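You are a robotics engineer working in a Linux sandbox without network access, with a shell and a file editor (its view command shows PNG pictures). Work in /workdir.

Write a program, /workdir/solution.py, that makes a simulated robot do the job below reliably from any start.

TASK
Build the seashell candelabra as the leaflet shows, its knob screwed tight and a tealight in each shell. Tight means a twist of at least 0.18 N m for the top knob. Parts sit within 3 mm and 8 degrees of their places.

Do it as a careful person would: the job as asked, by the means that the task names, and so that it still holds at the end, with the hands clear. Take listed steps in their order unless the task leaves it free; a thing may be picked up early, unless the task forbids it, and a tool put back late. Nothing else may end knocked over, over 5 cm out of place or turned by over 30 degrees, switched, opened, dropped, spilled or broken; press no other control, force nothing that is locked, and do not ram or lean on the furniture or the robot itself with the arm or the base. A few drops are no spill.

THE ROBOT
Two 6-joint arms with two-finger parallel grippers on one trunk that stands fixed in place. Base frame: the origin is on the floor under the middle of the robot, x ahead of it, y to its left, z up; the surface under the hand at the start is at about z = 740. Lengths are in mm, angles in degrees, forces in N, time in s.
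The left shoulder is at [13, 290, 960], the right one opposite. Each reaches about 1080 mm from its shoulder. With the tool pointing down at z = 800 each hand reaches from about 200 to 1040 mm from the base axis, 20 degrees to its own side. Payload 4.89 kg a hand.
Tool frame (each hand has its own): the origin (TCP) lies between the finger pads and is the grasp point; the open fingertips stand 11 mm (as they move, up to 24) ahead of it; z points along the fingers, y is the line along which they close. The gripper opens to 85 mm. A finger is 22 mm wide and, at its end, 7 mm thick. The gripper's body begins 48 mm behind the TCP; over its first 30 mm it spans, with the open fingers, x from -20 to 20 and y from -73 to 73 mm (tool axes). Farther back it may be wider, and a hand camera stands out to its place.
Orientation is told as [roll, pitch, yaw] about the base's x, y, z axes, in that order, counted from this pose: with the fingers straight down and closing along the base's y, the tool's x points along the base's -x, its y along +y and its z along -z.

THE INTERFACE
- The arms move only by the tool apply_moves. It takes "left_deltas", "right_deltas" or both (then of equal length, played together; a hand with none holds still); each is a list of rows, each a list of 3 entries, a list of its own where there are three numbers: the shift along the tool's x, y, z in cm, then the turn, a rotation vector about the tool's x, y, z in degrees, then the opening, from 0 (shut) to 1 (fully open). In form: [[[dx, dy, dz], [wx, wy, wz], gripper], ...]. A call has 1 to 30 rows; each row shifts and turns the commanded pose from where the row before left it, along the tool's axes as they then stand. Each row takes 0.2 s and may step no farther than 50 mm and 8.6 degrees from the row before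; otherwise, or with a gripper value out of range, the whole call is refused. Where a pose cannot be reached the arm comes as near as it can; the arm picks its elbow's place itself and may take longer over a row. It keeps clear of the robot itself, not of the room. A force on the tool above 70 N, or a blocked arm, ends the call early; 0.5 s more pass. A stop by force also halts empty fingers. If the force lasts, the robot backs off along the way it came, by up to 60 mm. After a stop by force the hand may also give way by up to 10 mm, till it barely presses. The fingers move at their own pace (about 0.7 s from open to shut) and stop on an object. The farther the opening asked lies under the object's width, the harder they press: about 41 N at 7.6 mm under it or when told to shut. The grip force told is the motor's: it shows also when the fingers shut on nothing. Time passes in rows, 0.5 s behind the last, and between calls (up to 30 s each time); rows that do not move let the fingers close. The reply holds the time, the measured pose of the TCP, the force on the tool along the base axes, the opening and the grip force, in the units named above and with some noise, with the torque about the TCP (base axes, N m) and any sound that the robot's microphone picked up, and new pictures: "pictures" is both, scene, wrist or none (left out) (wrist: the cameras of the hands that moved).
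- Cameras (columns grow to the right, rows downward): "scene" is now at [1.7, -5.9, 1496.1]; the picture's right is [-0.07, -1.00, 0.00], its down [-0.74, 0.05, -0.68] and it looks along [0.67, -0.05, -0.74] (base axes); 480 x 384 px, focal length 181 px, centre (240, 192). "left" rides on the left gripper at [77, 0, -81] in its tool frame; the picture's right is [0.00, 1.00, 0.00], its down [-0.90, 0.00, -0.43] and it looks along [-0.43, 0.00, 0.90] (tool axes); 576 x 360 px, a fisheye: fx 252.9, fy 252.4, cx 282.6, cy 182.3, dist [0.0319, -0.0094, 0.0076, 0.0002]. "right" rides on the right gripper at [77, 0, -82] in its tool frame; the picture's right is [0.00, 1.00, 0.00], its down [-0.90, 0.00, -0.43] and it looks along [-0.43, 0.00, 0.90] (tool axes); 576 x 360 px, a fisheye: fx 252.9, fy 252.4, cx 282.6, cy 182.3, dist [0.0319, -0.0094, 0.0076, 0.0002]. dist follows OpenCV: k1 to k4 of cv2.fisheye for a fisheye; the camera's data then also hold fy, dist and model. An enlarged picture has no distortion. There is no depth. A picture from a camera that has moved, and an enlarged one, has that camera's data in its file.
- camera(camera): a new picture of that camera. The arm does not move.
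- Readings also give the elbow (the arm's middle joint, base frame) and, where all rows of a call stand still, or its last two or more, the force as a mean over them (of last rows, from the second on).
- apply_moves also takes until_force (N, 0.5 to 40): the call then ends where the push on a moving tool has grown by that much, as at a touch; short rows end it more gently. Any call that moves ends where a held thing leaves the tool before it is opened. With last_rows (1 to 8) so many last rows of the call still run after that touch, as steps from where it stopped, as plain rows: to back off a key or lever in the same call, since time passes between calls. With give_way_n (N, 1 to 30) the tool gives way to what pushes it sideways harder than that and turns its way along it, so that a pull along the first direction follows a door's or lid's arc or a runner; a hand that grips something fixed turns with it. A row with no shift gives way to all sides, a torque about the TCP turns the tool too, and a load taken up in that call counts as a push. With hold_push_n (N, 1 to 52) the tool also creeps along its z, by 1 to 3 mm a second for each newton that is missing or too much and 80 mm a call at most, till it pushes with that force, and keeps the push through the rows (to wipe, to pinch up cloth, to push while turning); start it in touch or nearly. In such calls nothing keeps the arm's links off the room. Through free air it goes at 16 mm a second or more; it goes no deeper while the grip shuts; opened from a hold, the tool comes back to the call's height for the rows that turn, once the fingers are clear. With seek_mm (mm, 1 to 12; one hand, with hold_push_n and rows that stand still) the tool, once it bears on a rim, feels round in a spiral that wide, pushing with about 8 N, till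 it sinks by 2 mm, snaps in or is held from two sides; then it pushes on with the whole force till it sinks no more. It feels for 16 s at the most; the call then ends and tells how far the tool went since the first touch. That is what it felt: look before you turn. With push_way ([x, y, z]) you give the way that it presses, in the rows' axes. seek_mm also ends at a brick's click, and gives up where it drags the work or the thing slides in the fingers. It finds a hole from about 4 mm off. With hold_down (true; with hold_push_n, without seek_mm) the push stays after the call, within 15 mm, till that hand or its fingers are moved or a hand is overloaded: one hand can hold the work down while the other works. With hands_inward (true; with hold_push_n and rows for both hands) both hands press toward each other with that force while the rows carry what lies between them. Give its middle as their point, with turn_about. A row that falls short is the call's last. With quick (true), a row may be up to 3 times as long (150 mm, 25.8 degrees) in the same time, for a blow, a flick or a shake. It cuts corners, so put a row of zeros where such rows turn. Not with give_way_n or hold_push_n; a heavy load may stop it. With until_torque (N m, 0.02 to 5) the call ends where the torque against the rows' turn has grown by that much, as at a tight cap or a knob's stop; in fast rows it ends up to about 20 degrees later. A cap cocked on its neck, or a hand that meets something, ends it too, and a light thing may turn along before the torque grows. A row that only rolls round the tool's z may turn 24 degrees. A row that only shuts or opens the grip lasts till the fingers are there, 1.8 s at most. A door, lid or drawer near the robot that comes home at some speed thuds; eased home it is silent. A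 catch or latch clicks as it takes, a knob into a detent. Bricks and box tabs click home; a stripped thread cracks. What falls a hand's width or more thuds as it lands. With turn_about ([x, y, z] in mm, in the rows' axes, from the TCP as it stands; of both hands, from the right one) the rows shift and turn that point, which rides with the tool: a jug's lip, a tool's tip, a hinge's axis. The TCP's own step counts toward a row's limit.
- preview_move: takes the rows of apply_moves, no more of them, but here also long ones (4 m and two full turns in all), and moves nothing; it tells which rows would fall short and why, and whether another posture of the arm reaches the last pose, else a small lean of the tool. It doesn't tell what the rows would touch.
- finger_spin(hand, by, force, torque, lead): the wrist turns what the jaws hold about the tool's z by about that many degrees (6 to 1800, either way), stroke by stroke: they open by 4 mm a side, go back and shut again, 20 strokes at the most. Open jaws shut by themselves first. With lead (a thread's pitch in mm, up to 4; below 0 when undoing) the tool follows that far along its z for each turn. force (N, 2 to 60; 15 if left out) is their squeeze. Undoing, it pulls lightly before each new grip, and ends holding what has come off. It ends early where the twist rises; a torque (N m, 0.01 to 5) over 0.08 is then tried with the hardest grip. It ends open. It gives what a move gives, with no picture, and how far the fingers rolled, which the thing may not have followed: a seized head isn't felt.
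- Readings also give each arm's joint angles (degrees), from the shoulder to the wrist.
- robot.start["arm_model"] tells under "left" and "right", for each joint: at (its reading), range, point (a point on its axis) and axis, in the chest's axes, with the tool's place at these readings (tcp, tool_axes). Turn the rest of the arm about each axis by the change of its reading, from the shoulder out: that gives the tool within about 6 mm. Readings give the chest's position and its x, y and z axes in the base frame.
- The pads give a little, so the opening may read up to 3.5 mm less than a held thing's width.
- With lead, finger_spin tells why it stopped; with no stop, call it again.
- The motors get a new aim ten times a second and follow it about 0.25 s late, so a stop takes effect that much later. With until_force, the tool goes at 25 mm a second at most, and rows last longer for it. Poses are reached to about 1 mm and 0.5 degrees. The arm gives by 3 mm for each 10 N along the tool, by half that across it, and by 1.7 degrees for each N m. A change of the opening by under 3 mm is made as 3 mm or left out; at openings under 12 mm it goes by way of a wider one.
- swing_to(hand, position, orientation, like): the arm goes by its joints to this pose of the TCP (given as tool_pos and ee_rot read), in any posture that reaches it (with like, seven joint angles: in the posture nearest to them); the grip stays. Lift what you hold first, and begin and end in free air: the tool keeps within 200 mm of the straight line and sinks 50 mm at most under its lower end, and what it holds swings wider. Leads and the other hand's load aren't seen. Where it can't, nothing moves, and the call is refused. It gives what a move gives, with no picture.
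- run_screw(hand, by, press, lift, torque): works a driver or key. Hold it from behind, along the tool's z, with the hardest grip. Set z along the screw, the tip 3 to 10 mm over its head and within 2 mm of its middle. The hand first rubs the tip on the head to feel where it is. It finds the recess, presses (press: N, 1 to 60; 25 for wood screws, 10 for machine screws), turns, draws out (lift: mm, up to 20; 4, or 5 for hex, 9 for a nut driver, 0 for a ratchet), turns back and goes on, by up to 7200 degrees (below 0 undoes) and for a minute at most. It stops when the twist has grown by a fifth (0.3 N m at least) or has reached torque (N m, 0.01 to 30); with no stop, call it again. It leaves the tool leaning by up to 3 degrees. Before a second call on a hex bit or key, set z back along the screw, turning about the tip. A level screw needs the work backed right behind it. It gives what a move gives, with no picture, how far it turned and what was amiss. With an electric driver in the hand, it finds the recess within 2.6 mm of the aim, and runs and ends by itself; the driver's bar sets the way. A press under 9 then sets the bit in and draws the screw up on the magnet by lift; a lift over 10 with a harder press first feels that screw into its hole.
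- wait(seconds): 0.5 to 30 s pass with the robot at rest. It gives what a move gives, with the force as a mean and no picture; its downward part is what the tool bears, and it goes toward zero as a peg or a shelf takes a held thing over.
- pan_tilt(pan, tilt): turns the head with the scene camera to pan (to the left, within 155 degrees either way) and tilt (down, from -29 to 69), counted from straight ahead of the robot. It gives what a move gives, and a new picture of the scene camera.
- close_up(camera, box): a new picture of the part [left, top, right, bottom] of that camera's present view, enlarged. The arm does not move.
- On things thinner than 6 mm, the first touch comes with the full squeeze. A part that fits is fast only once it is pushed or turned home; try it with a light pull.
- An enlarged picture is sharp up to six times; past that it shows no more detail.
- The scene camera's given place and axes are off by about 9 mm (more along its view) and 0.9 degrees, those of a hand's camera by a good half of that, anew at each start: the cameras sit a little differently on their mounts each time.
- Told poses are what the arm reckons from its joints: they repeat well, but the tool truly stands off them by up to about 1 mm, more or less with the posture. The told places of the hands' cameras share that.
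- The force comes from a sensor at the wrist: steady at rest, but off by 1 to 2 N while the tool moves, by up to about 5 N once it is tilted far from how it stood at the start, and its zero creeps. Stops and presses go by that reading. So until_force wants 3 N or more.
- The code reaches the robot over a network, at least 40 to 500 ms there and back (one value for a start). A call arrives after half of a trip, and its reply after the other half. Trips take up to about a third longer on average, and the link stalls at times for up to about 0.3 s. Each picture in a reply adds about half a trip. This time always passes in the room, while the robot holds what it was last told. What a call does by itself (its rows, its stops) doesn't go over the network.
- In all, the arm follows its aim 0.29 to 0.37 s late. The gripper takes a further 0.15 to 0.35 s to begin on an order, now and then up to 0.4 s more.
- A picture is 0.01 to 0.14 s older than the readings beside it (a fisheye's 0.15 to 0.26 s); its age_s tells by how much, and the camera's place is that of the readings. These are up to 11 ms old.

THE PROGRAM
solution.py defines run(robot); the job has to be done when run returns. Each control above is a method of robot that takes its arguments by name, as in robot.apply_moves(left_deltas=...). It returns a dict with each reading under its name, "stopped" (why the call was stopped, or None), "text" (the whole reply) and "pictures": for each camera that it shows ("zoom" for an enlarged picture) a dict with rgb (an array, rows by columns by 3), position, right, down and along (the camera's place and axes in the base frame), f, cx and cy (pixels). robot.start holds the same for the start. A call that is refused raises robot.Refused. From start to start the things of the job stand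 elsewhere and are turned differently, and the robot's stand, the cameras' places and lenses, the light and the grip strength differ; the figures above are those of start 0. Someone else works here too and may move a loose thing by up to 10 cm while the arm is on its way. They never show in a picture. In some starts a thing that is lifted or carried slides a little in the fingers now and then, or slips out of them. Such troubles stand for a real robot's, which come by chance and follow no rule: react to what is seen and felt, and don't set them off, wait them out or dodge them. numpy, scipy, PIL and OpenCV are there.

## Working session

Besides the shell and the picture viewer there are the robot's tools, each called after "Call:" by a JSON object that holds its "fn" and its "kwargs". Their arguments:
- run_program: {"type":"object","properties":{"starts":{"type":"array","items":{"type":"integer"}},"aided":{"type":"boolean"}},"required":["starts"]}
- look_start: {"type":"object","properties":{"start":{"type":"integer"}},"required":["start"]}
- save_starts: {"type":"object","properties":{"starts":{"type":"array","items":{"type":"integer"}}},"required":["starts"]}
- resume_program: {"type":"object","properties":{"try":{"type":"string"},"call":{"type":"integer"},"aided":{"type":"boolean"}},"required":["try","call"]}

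Start 0 reads:
time_s: 0.0
left_tool_pos: [551.6, 97.8, 1065.4]
left_ee_rot: [0.0, 0.0, -0.1]
left_force: [0.0, 0.0, 0.0]
left_moment: [0.0, 0.0, 0.0]
left_opening: 85.3
left_finger_force: 0.1
left_joint angles: [20.1, 11.7, 0.0, 88.4, 100.1, 90.0, 20.0]
left_elbow: [139.1, 383.9, 1376.0]
right_tool_pos: [488.0, -349.1, 1050.0]
right_ee_rot: [0.0, 0.0, 0.0]
right_force: [0.0, 0.0, 0.0]
right_moment: [0.0, 0.0, 0.0]
right_opening: 85.3
right_finger_force: 0.1
right_joint angles: [-8.6, -9.4, 0.0, 112.3, 102.8, 90.0, -8.6]
right_elbow: [-8.0, -402.7, 1379.0]
chest position: [-0.1, -0.1, 960.1]
chest axes: [[1.0, 0.0, 0.0], [0.0, 1.0, 0.0], [0.0, 0.0, 1.0]]
head pan, tilt: [-3.9, 47.5]
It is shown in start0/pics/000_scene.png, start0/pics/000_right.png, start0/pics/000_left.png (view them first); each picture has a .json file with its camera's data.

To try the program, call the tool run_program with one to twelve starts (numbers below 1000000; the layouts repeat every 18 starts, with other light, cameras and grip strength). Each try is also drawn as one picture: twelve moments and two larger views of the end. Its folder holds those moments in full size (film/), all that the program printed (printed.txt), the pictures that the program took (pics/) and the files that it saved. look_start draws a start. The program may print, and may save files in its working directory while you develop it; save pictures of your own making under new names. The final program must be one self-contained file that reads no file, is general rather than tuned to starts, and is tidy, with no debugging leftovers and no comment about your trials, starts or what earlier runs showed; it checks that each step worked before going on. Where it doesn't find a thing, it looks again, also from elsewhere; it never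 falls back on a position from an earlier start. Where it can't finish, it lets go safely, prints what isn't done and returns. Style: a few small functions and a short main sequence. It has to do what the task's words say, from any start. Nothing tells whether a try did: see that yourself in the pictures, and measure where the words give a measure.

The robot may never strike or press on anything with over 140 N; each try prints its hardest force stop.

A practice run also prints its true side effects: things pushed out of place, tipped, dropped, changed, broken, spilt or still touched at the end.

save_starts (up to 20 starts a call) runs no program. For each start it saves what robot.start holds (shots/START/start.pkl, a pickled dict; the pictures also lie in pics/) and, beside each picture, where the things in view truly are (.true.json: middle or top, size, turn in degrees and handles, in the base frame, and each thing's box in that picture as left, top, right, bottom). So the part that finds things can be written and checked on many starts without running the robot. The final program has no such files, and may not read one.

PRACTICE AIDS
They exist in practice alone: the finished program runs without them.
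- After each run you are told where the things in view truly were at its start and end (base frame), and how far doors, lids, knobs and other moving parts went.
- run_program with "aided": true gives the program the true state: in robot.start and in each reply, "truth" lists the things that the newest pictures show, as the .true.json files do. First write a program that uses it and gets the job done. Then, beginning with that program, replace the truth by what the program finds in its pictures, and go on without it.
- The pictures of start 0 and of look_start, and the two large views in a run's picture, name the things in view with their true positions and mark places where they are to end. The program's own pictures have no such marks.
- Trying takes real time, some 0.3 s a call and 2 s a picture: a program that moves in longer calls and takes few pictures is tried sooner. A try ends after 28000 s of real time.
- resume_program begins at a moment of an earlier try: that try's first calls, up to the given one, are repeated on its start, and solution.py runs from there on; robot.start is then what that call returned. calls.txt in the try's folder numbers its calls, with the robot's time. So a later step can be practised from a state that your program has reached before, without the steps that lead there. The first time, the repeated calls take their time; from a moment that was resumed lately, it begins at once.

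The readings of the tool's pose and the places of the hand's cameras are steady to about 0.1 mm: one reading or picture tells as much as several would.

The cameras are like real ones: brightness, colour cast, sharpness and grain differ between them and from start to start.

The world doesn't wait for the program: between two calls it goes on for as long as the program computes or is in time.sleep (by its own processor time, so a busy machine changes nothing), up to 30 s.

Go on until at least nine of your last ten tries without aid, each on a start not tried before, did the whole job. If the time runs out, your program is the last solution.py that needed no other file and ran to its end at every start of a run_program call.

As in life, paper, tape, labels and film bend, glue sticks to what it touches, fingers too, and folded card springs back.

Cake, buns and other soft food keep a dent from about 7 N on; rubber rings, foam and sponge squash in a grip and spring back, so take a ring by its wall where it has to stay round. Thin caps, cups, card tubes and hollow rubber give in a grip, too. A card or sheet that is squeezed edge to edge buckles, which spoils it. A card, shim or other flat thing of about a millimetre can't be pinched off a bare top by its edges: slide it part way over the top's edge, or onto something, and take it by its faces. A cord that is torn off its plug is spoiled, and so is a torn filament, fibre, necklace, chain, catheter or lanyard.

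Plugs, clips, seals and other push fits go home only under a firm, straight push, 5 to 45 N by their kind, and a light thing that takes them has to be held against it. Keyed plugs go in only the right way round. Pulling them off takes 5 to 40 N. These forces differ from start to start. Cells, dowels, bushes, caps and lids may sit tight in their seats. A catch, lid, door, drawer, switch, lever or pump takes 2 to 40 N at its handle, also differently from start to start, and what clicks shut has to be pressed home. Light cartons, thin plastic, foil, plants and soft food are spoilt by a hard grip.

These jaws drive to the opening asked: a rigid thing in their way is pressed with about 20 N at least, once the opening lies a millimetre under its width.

```bash
cd /workdir && ls -laR . | head -50 && cat start0/pics/*.json && nproc && python3 -c "import cv2, scipy, numpy; print(cv2.__version__, scipy.__version__, numpy.__version__)"
```

```text
.:
total 16
drwxr-xr-x  4 agent agent 4096 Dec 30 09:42 .
drwxr-xr-x 22 root  root  4096 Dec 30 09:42 ..
drwxr-xr-x  2 agent agent 4096 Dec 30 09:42 pics
drwxr-xr-x  3 agent agent 4096 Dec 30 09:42 start0

./pics:
total 8
drwxr-xr-x 2 agent agent 4096 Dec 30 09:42 .
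drwxr-xr-x 4 agent agent 4096 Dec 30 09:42 ..

./start0:
total 12
drwxr-xr-x 3 agent agent 4096 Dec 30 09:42 .
drwxr-xr-x 4 agent agent 4096 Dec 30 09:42 ..
drwxr-xr-x 2 agent agent 4096 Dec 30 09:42 pics

./start0/pics:
total 840
drwxr-xr-x 2 agent agent   4096 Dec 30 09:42 .
drwxr-xr-x 3 agent agent   4096 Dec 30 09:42 ..
-rw-r--r-- 1 agent agent    268 Jan  1  1970 000_left.json
-rw-r--r-- 1 agent agent 293242 Jan  1  1970 000_left.png
-rw-r--r-- 1 agent agent    271 Jan  1  1970 000_right.json
-rw-r--r-- 1 agent agent 247336 Jan  1  1970 000_right.png
-rw-r--r-- 1 agent agent    193 Jan  1  1970 000_scene.json
-rw-r--r-- 1 agent agent 294297 Jan  1  1970 000_scene.png
{"position": [473.6, 97.5, 1146.8], "right": [0.0008, 1.0, 0.0012], "down": [0.9018, -0.0012, 0.4322], "along": [0.4322, 0.0007, -0.9018], "f": 252.9, "cx": 282.6, "cy": 182.3, "fy": 252.4, "dist": [0.0319, -0.0094, 0.0076, 0.0002], "model": "fisheye", "age_s": 0.162}{"position": [411.2, -349.4, 1131.6], "right": [-0.0006, 1.0, 0.0014], "down": [0.9025, -0.0001, 0.4308], "along": [0.4308, 0.0015, -0.9025], "f": 252.9, "cx": 282.6, "cy": 182.3, "fy": 252.4, "dist": [0.0319, -0.0094, 0.0076, 0.0002], "model": "fisheye", "age_s": 0.193}{"position": [1.7, -5.9, 1496.1], "right": [-0.0672, -0.9977, 0.0], "down": [-0.7356, 0.0495, -0.6756], "along": [0.674, -0.0454, -0.7373], "f": 181.4, "cx": 240.0, "cy": 192.0, "age_s": 0.101}2
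4.12.0 1.16.1 2.3.5
```

View /workdir/start0/pics/000_scene.png

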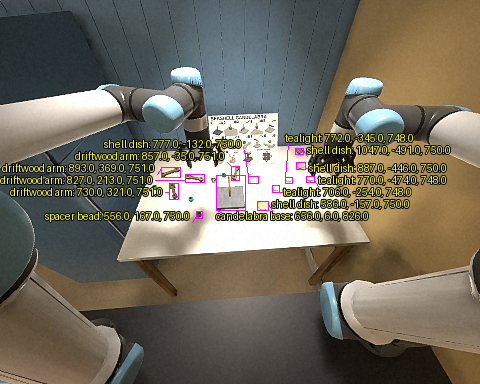

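View /workdir/start0/pics/000_right.png

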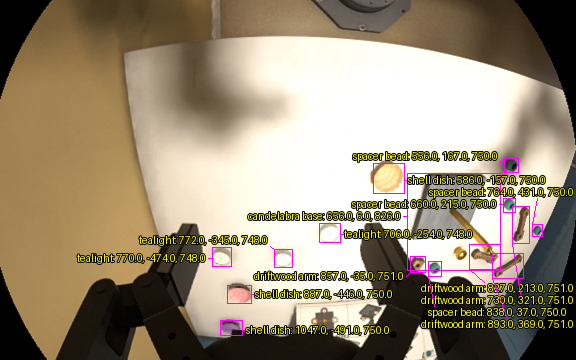

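View /workdir/start0/pics/000_left.png

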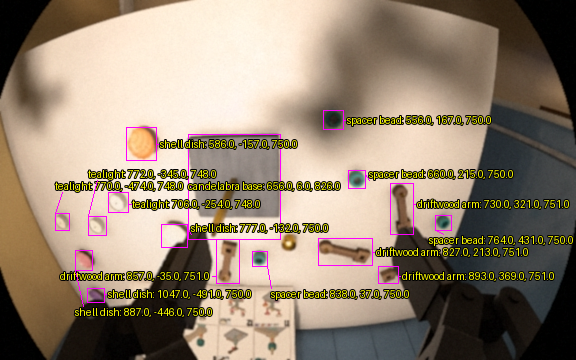

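Call:
{"fn": "save_starts", "kwargs": {"starts": [0,1,2,3,4,5,6,7,8,9,10,11,12,13,14,15,16,17]}}

```text
shots/0: start.pkl, pics/000_scene.true.json, pics/000_right.true.json, pics/000_left.true.json
shots/1: start.pkl, pics/000_scene.true.json, pics/000_right.true.json, pics/000_left.true.json
shots/2: start.pkl, pics/000_scene.true.json, pics/000_right.true.json, pics/000_left.true.json
shots/3: start.pkl, pics/000_scene.true.json, pics/000_right.true.json, pics/000_left.true.json
shots/4: start.pkl, pics/000_scene.true.json, pics/000_right.true.json, pics/000_left.true.json
shots/5: start.pkl, pics/000_scene.true.json, pics/000_right.true.json, pics/000_left.true.json
shots/6: start.pkl, pics/000_scene.true.json, pics/000_right.true.json, pics/000_left.true.json
shots/7: start.pkl, pics/000_scene.true.json, pics/000_right.true.json, pics/000_left.true.json
shots/8: start.pkl, pics/000_scene.true.json, pics/000_right.true.json, pics/000_left.true.json
shots/9: start.pkl, pics/000_scene.true.json, pics/000_right.true.json, pics/000_left.true.json
shots/10: start.pkl, pics/000_scene.true.json, pics/000_right.true.json, pics/000_left.true.json
shots/11: start.pkl, pics/000_scene.true.json, pics/000_right.true.json, pics/000_left.true.json
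shots/12: start.pkl, pics/000_scene.true.json, pics/000_right.true.json, pics/000_left.true.json
shots/13: start.pkl, pics/000_scene.true.json, pics/000_right.true.json, pics/000_left.true.json
shots/14: start.pkl, pics/000_scene.true.json, pics/000_right.true.json, pics/000_left.true.json
shots/15: start.pkl, pics/000_scene.true.json, pics/000_right.true.json, pics/000_left.true.json
shots/16: start.pkl, pics/000_scene.true.json, pics/000_right.true.json, pics/000_left.true.json
shots/17: start.pkl, pics/000_scene.true.json, pics/000_right.true.json, pics/000_left.true.json
```

Call:
{"fn": "look_start", "kwargs": {"start": 1}}

```text
time_s: 0.0
left_tool_pos: [560.4, 4.9, 1008.0]
left_ee_rot: [0.0, 0.0, 0.0]
left_force: [0.0, 0.0, 0.0]
left_moment: [0.0, 0.0, 0.0]
left_opening: 85.1
left_finger_force: 0.1
left_joint angles: [27.8, 21.9, 0.0, 83.6, 105.4, 90.0, 27.8]
left_elbow: [197.2, 339.9, 1354.1]
right_tool_pos: [419.8, -371.9, 1069.9]
right_ee_rot: [0.1, -0.1, 0.0]
right_force: [0.0, 0.0, 0.0]
right_moment: [0.0, 0.0, 0.0]
right_opening: 85.1
right_finger_force: 0.1
right_joint angles: [-14.1, -21.0, 0.0, 117.6, 96.7, 89.9, -14.1]
right_elbow: [-85.8, -376.0, 1357.2]
chest position: [0.0, 0.0, 960.1]
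chest axes: [[1.0, 0.0, 0.0], [0.0, 1.0, 0.0], [0.0, 0.0, 1.0]]
head pan, tilt: [-2.9, 50.6]
pictures: runs/002_start1/pics/000_scene.png, runs/002_start1/pics/000_right.png, runs/002_start1/pics/000_left.png
```

```bash
cd /workdir && ls -R shots/0 runs && cat shots/0/pics/000_scene.true.json && echo && cat shots/0/pics/000_left.true.json && python3 -c "
import pickle
d=pickle.load(open('shots/0/start.pkl','rb'))
for k,v in d.items():
    if k=='pictures':
        for c,p in v.items(): print(c,{a:(b if a!='rgb' else b.shape) for a,b in p.items()})
    else: print(k,repr(v))
"
```

```text
runs:
002_start1

runs/002_start1:
pics

runs/002_start1/pics:
000_left.json
000_left.png
000_right.json
000_right.png
000_scene.json
000_scene.png

shots/0:
pics
start.pkl

shots/0/pics:
000_left.json
000_left.png
000_left.true.json
000_right.json
000_right.png
000_right.true.json
000_scene.json
000_scene.png
000_scene.true.json
{"time_s": 0.0, "things": [{"name": "candelabra base", "centre": [656.0, 6.0, 826.0], "size": [150.0, 150.0, 173.0], "yaw": 0.0, "tilt": 0, "foot_top_z": [740.0, 913.0], "box": [216, 175, 245, 210]}, {"name": "spacer bead", "centre": [556.0, 167.0, 750.0], "size": [29.0, 29.0, 20.0], "yaw": -53.0, "tilt": 0, "foot_top_z": [740.0, 760.0], "box": [196, 211, 202, 218]}, {"name": "driftwood arm", "centre": [857.0, -35.0, 751.0], "size": [114.0, 30.0, 23.0], "yaw": -15.0, "tilt": 0, "foot_top_z": [740.0, 763.0], "box": [231, 166, 239, 180]}, {"name": "shell dish", "centre": [1047.0, -491.0, 750.0], "size": [54.0, 56.0, 20.0], "yaw": -57.0, "tilt": 0, "foot_top_z": [740.0, 760.0], "box": [295, 148, 303, 154]}, {"name": "tealight", "centre": [706.0, -254.0, 748.0], "size": [38.0, 38.0, 16.0], "yaw": 144.0, "tilt": 0, "foot_top_z": [740.0, 756.0], "box": [272, 185, 279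, 192]}, {"name": "spacer bead", "centre": [764.0, 431.0, 750.0], "size": [29.0, 29.0, 20.0], "yaw": 131.0, "tilt": 0, "foot_top_z": [740.0, 760.0]}, {"name": "driftwood arm", "centre": [827.0, 213.0, 751.0], "size": [114.0, 30.0, 23.0], "yaw": -109.0, "tilt": 0, "foot_top_z": [740.0, 763.0], "box": [185, 174, 204, 182]}, {"name": "shell dish", "centre": [586.0, -157.0, 750.0], "size": [54.0, 56.0, 20.0], "yaw": 52.0, "tilt": 0, "foot_top_z": [740.0, 760.0], "box": [257, 201, 268, 210]}, {"name": "tealight", "centre": [770.0, -474.0, 748.0], "size": [38.0, 38.0, 16.0], "yaw": -143.0, "tilt": 0, "foot_top_z": [740.0, 756.0], "box": [306, 176, 314, 182]}, {"name": "spacer bead", "centre": [660.0, 215.0, 750.0], "size": [29.0, 29.0, 20.0], "yaw": -68.0, "tilt": 0, "foot_top_z": [740.0, 760.0]}, {"name": "driftwood arm", "centre": [730.0, 321.0, 751.0], "size": [114.0, 30.0, 23.0], "yaw": -161.0, "tilt": 0, "foot_top_z": [740.0, 763.0], "box": [169, 183, 178, 199]}, {"name": "shell dish", "centre": [887.0, -446.0, 750.0], "size": [54.0, 56.0, 20.0], "yaw": 94.0, "tilt": 0, "foot_top_z": [740.0, 760.0], "box": [296, 162, 305, 169]}, {"name": "spacer bead", "centre": [838.0, 37.0, 750.0], "size": [29.0, 29.0, 20.0], "yaw": 72.0, "tilt": 0, "foot_top_z": [740.0, 760.0]}, {"name": "driftwood arm", "centre": [893.0, 369.0, 751.0], "size": [114.0, 30.0, 23.0], "yaw": 117.0, "tilt": 0, "foot_top_z": [740.0, 763.0], "box": [161, 167, 180, 177]}, {"name": "shell dish", "centre": [777.0, -132.0, 750.0], "size": [54.0, 56.0, 20.0], "yaw": 124.0, "tilt": 0, "foot_top_z": [740.0, 760.0], "box": [248, 176, 258, 183]}, {"name": "tealight", "centre": [772.0, -345.0, 748.0], "size": [38.0, 38.0, 16.0], "yaw": 12.0, "tilt": 0, "foot_top_z": [740.0, 756.0], "box": [285, 177, 292, 183]}]}
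{"time_s": 0.0, "things": [{"name": "candelabra base", "centre": [656.0, 6.0, 826.0], "size": [150.0, 150.0, 173.0], "yaw": 0.0, "tilt": 0, "foot_top_z": [740.0, 913.0], "box": [188, 134, 280, 239]}, {"name": "spacer bead", "centre": [556.0, 167.0, 750.0], "size": [29.0, 29.0, 20.0], "yaw": -53.0, "tilt": 0, "foot_top_z": [740.0, 760.0], "box": [323, 110, 343, 129]}, {"name": "driftwood arm", "centre": [857.0, -35.0, 751.0], "size": [114.0, 30.0, 23.0], "yaw": -15.0, "tilt": 0, "foot_top_z": [740.0, 763.0], "box": [216, 239, 239, 283]}, {"name": "shell dish", "centre": [1047.0, -491.0, 750.0], "size": [54.0, 56.0, 20.0], "yaw": -57.0, "tilt": 0, "foot_top_z": [740.0, 760.0], "box": [87, 288, 104, 302]}, {"name": "tealight", "centre": [706.0, -254.0, 748.0], "size": [38.0, 38.0, 16.0], "yaw": 144.0, "tilt": 0, "foot_top_z": [740.0, 756.0], "box": [108, 192, 128, 212]}, {"name": "spacer bead", "centre": [764.0, 431.0, 750.0], "size": [29.0, 29.0, 20.0], "yaw": 131.0, "tilt": 0, "foot_top_z": [740.0, 760.0], "box": [435, 215, 451, 230]}, {"name": "driftwood arm", "centre": [827.0, 213.0, 751.0], "size": [114.0, 30.0, 23.0], "yaw": -109.0, "tilt": 0, "foot_top_z": [740.0, 763.0], "box": [318, 238, 372, 265]}, {"name": "shell dish", "centre": [586.0, -157.0, 750.0], "size": [54.0, 56.0, 20.0], "yaw": 52.0, "tilt": 0, "foot_top_z": [740.0, 760.0], "box": [126, 127, 156, 160]}, {"name": "tealight", "centre": [770.0, -474.0, 748.0], "size": [38.0, 38.0, 16.0], "yaw": -143.0, "tilt": 0, "foot_top_z": [740.0, 756.0], "box": [55, 213, 69, 230]}, {"name": "spacer bead", "centre": [660.0, 215.0, 750.0], "size": [29.0, 29.0, 20.0], "yaw": -68.0, "tilt": 0, "foot_top_z": [740.0, 760.0], "box": [348, 170, 365, 188]}, {"name": "driftwood arm", "centre": [730.0, 321.0, 751.0], "size": [114.0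, 30.0, 23.0], "yaw": -161.0, "tilt": 0, "foot_top_z": [740.0, 763.0], "box": [390, 183, 413, 234]}, {"name": "shell dish", "centre": [887.0, -446.0, 750.0], "size": [54.0, 56.0, 20.0], "yaw": 94.0, "tilt": 0, "foot_top_z": [740.0, 760.0], "box": [75, 250, 92, 270]}, {"name": "spacer bead", "centre": [838.0, 37.0, 750.0], "size": [29.0, 29.0, 20.0], "yaw": 72.0, "tilt": 0, "foot_top_z": [740.0, 760.0], "box": [252, 251, 267, 266]}, {"name": "driftwood arm", "centre": [893.0, 369.0, 751.0], "size": [114.0, 30.0, 23.0], "yaw": 117.0, "tilt": 0, "foot_top_z": [740.0, 763.0], "box": [378, 266, 398, 283]}, {"name": "shell dish", "centre": [777.0, -132.0, 750.0], "size": [54.0, 56.0, 20.0], "yaw": 124.0, "tilt": 0, "foot_top_z": [740.0, 760.0], "box": [161, 224, 187, 247]}, {"name": "tealight", "centre": [772.0, -345.0, 748.0], "size": [38.0, 38.0, 16.0], "yaw": 12.0, "tilt": 0, "foot_top_z": [740.0, 756.0], "box": [88, 216, 106, 235]}]}stopped None
text 'time_s: 0.0\nleft_tool_pos: [551.6, 97.8, 1065.4]\nleft_ee_rot: [0.0, 0.0, -0.1]\nleft_force: [0.0, 0.0, 0.0]\nleft_moment: [0.0, 0.0, 0.0]\nleft_opening: 85.3\nleft_finger_force: 0.1\nleft_joint angles: [20.1, 11.7, 0.0, 88.4, 100.1, 90.0, 20.0]\nleft_elbow: [139.1, 383.9, 1376.0]\nright_tool_pos: [488.0, -349.1, 1050.0]\nright_ee_rot: [0.0, 0.0, 0.0]\nright_force: [0.0, 0.0, 0.0]\nright_moment: [0.0, 0.0, 0.0]\nright_opening: 85.3\nright_finger_force: 0.1\nright_joint angles: [-8.6, -9.4, 0.0, 112.3, 102.8, 90.0, -8.6]\nright_elbow: [-8.0, -402.7, 1379.0]\nchest position: [-0.1, -0.1, 960.1]\nchest axes: [[1.0, 0.0, 0.0], [0.0, 1.0, 0.0], [0.0, 0.0, 1.0]]\nhead pan, tilt: [-3.9, 47.5]'
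time_s 0.0
left_tool_pos [551.6, 97.8, 1065.4]
left_ee_rot [0.0, 0.0, -0.1]
left_force [0.0, 0.0, 0.0]
left_moment [0.0, 0.0, 0.0]
left_opening 85.3
left_finger_force 0.1
left_joint angles [20.1, 11.7, 0.0, 88.4, 100.1, 90.0, 20.0]
left_elbow [139.1, 383.9, 1376.0]
right_tool_pos [488.0, -349.1, 1050.0]
right_ee_rot [0.0, 0.0, 0.0]
right_force [0.0, 0.0, 0.0]
right_moment [0.0, 0.0, 0.0]
right_opening 85.3
right_finger_force 0.1
right_joint angles [-8.6, -9.4, 0.0, 112.3, 102.8, 90.0, -8.6]
right_elbow [-8.0, -402.7, 1379.0]
chest position [-0.1, -0.1, 960.1]
chest axes [[1.0, 0.0, 0.0], [0.0, 1.0, 0.0], [0.0, 0.0, 1.0]]
head pan, tilt [-3.9, 47.5]
scene {'position': array([   1.7,   -5.9, 1496.1]), 'right': array([-0.0672, -0.9977,  0.    ]), 'down': array([-0.7356,  0.0495, -0.6756]), 'along': array([ 0.674 , -0.0454, -0.7373]), 'f': 181.4, 'cx': 240.0, 'cy': 192.0, 'age_s': 0.101, 'rgb': (384, 480, 3)}
right {'position': array([ 411.2, -349.4, 1131.6]), 'right': array([-6.0e-04,  1.0e+00,  1.4e-03]), 'down': array([ 9.025e-01, -1.000e-04,  4.308e-01]), 'along': array([ 0.4308,  0.0015, -0.9025]), 'f': 252.9, 'cx': 282.6, 'cy': 182.3, 'fy': 252.4, 'dist': array([ 0.0319, -0.0094,  0.0076,  0.0002]), 'model': 'fisheye', 'age_s': 0.193, 'rgb': (360, 576, 3)}
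left {'position': array([ 473.6,   97.5, 1146.8]), 'right': array([8.0e-04, 1.0e+00, 1.2e-03]), 'down': array([ 0.9018, -0.0012,  0.4322]), 'along': array([ 4.322e-01,  7.000e-04, -9.018e-01]), 'f': 252.9, 'cx': 282.6, 'cy': 182.3, 'fy': 252.4, 'dist': array([ 0.0319, -0.0094,  0.0076,  0.0002]), 'model': 'fisheye', 'age_s': 0.162, 'rgb': (360, 576, 3)}
arm_model {'left': {'at': [20.07, 11.72, 0.0, 88.36, 100.1, 90.03, 19.99], 'range': [[-170.0, 170.0], [-95.0, 112.0], [0.0, 0.0], [2.0, 164.0], [-66.0, 273.0], [-170.0, 170.0], [-175.0, 175.0]], 'point': [[60.0, 420.0, 0.0], [12.7, 290.4, 0.0], [12.7, 290.4, 0.0], [138.7, 383.8, 416.1], [501.2, 251.4, 347.6], [457.6, 132.1, 347.6], [551.6, 97.8, 247.6]], 'axis': [[0.0, 0.0, -1.0], [0.3431, 0.9393, 0.0], [0.0, 0.0, 0.0], [0.3431, 0.9393, 0.0], [-0.3431, -0.9393, 0.0], [0.9393, -0.3431, 0.0005], [-0.0006, -0.0003, 1.0]], 'slides': [False, False, False, False, False, False, False], 'tcp': [551.7, 97.8, 105.6], 'tool_axes': [[-1.0, 0.0014, -0.0006], [0.0014, 1.0, 0.0003], [0.0006, 0.0003, -1.0]]}, 'right': {'at': [-8.61, -9.42, 0.0, 112.26, 102.8, 89.97, -8.59], 'range': [[-170.0, 170.0], [-95.0, 112.0], [0.0, 0.0], [2.0, 164.0], [-66.0, 273.0], [-170.0, 170.0], [-175.0, 175.0]], 'point': [[60.0, -420.0, 0.0], [80.7, -283.6, 0.0], [80.7, -283.6, 0.0], [-7.8, -402.7, 419.3], [370.1, -459.9, 332.2], [389.2, -334.3, 332.2], [488.0, -349.2, 232.1]], 'axis': [[0.0, 0.0, 1.0], [0.1497, 0.9887, 0.0], [0.0, 0.0, 0.0], [0.1497, 0.9887, 0.0], [-0.1497, -0.9887, 0.0], [-0.9887, 0.1497, 0.0007], [-0.0007, 0.0006, -1.0]], 'slides': [False, False, False, False, False, False, False], 'tcp': [487.9, -349.1, 90.0], 'tool_axes': [[-1.0, 0.0003, 0.0007], [0.0003, 1.0, 0.0006], [-0.0007, 0.0006, -1.0]]}}
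```

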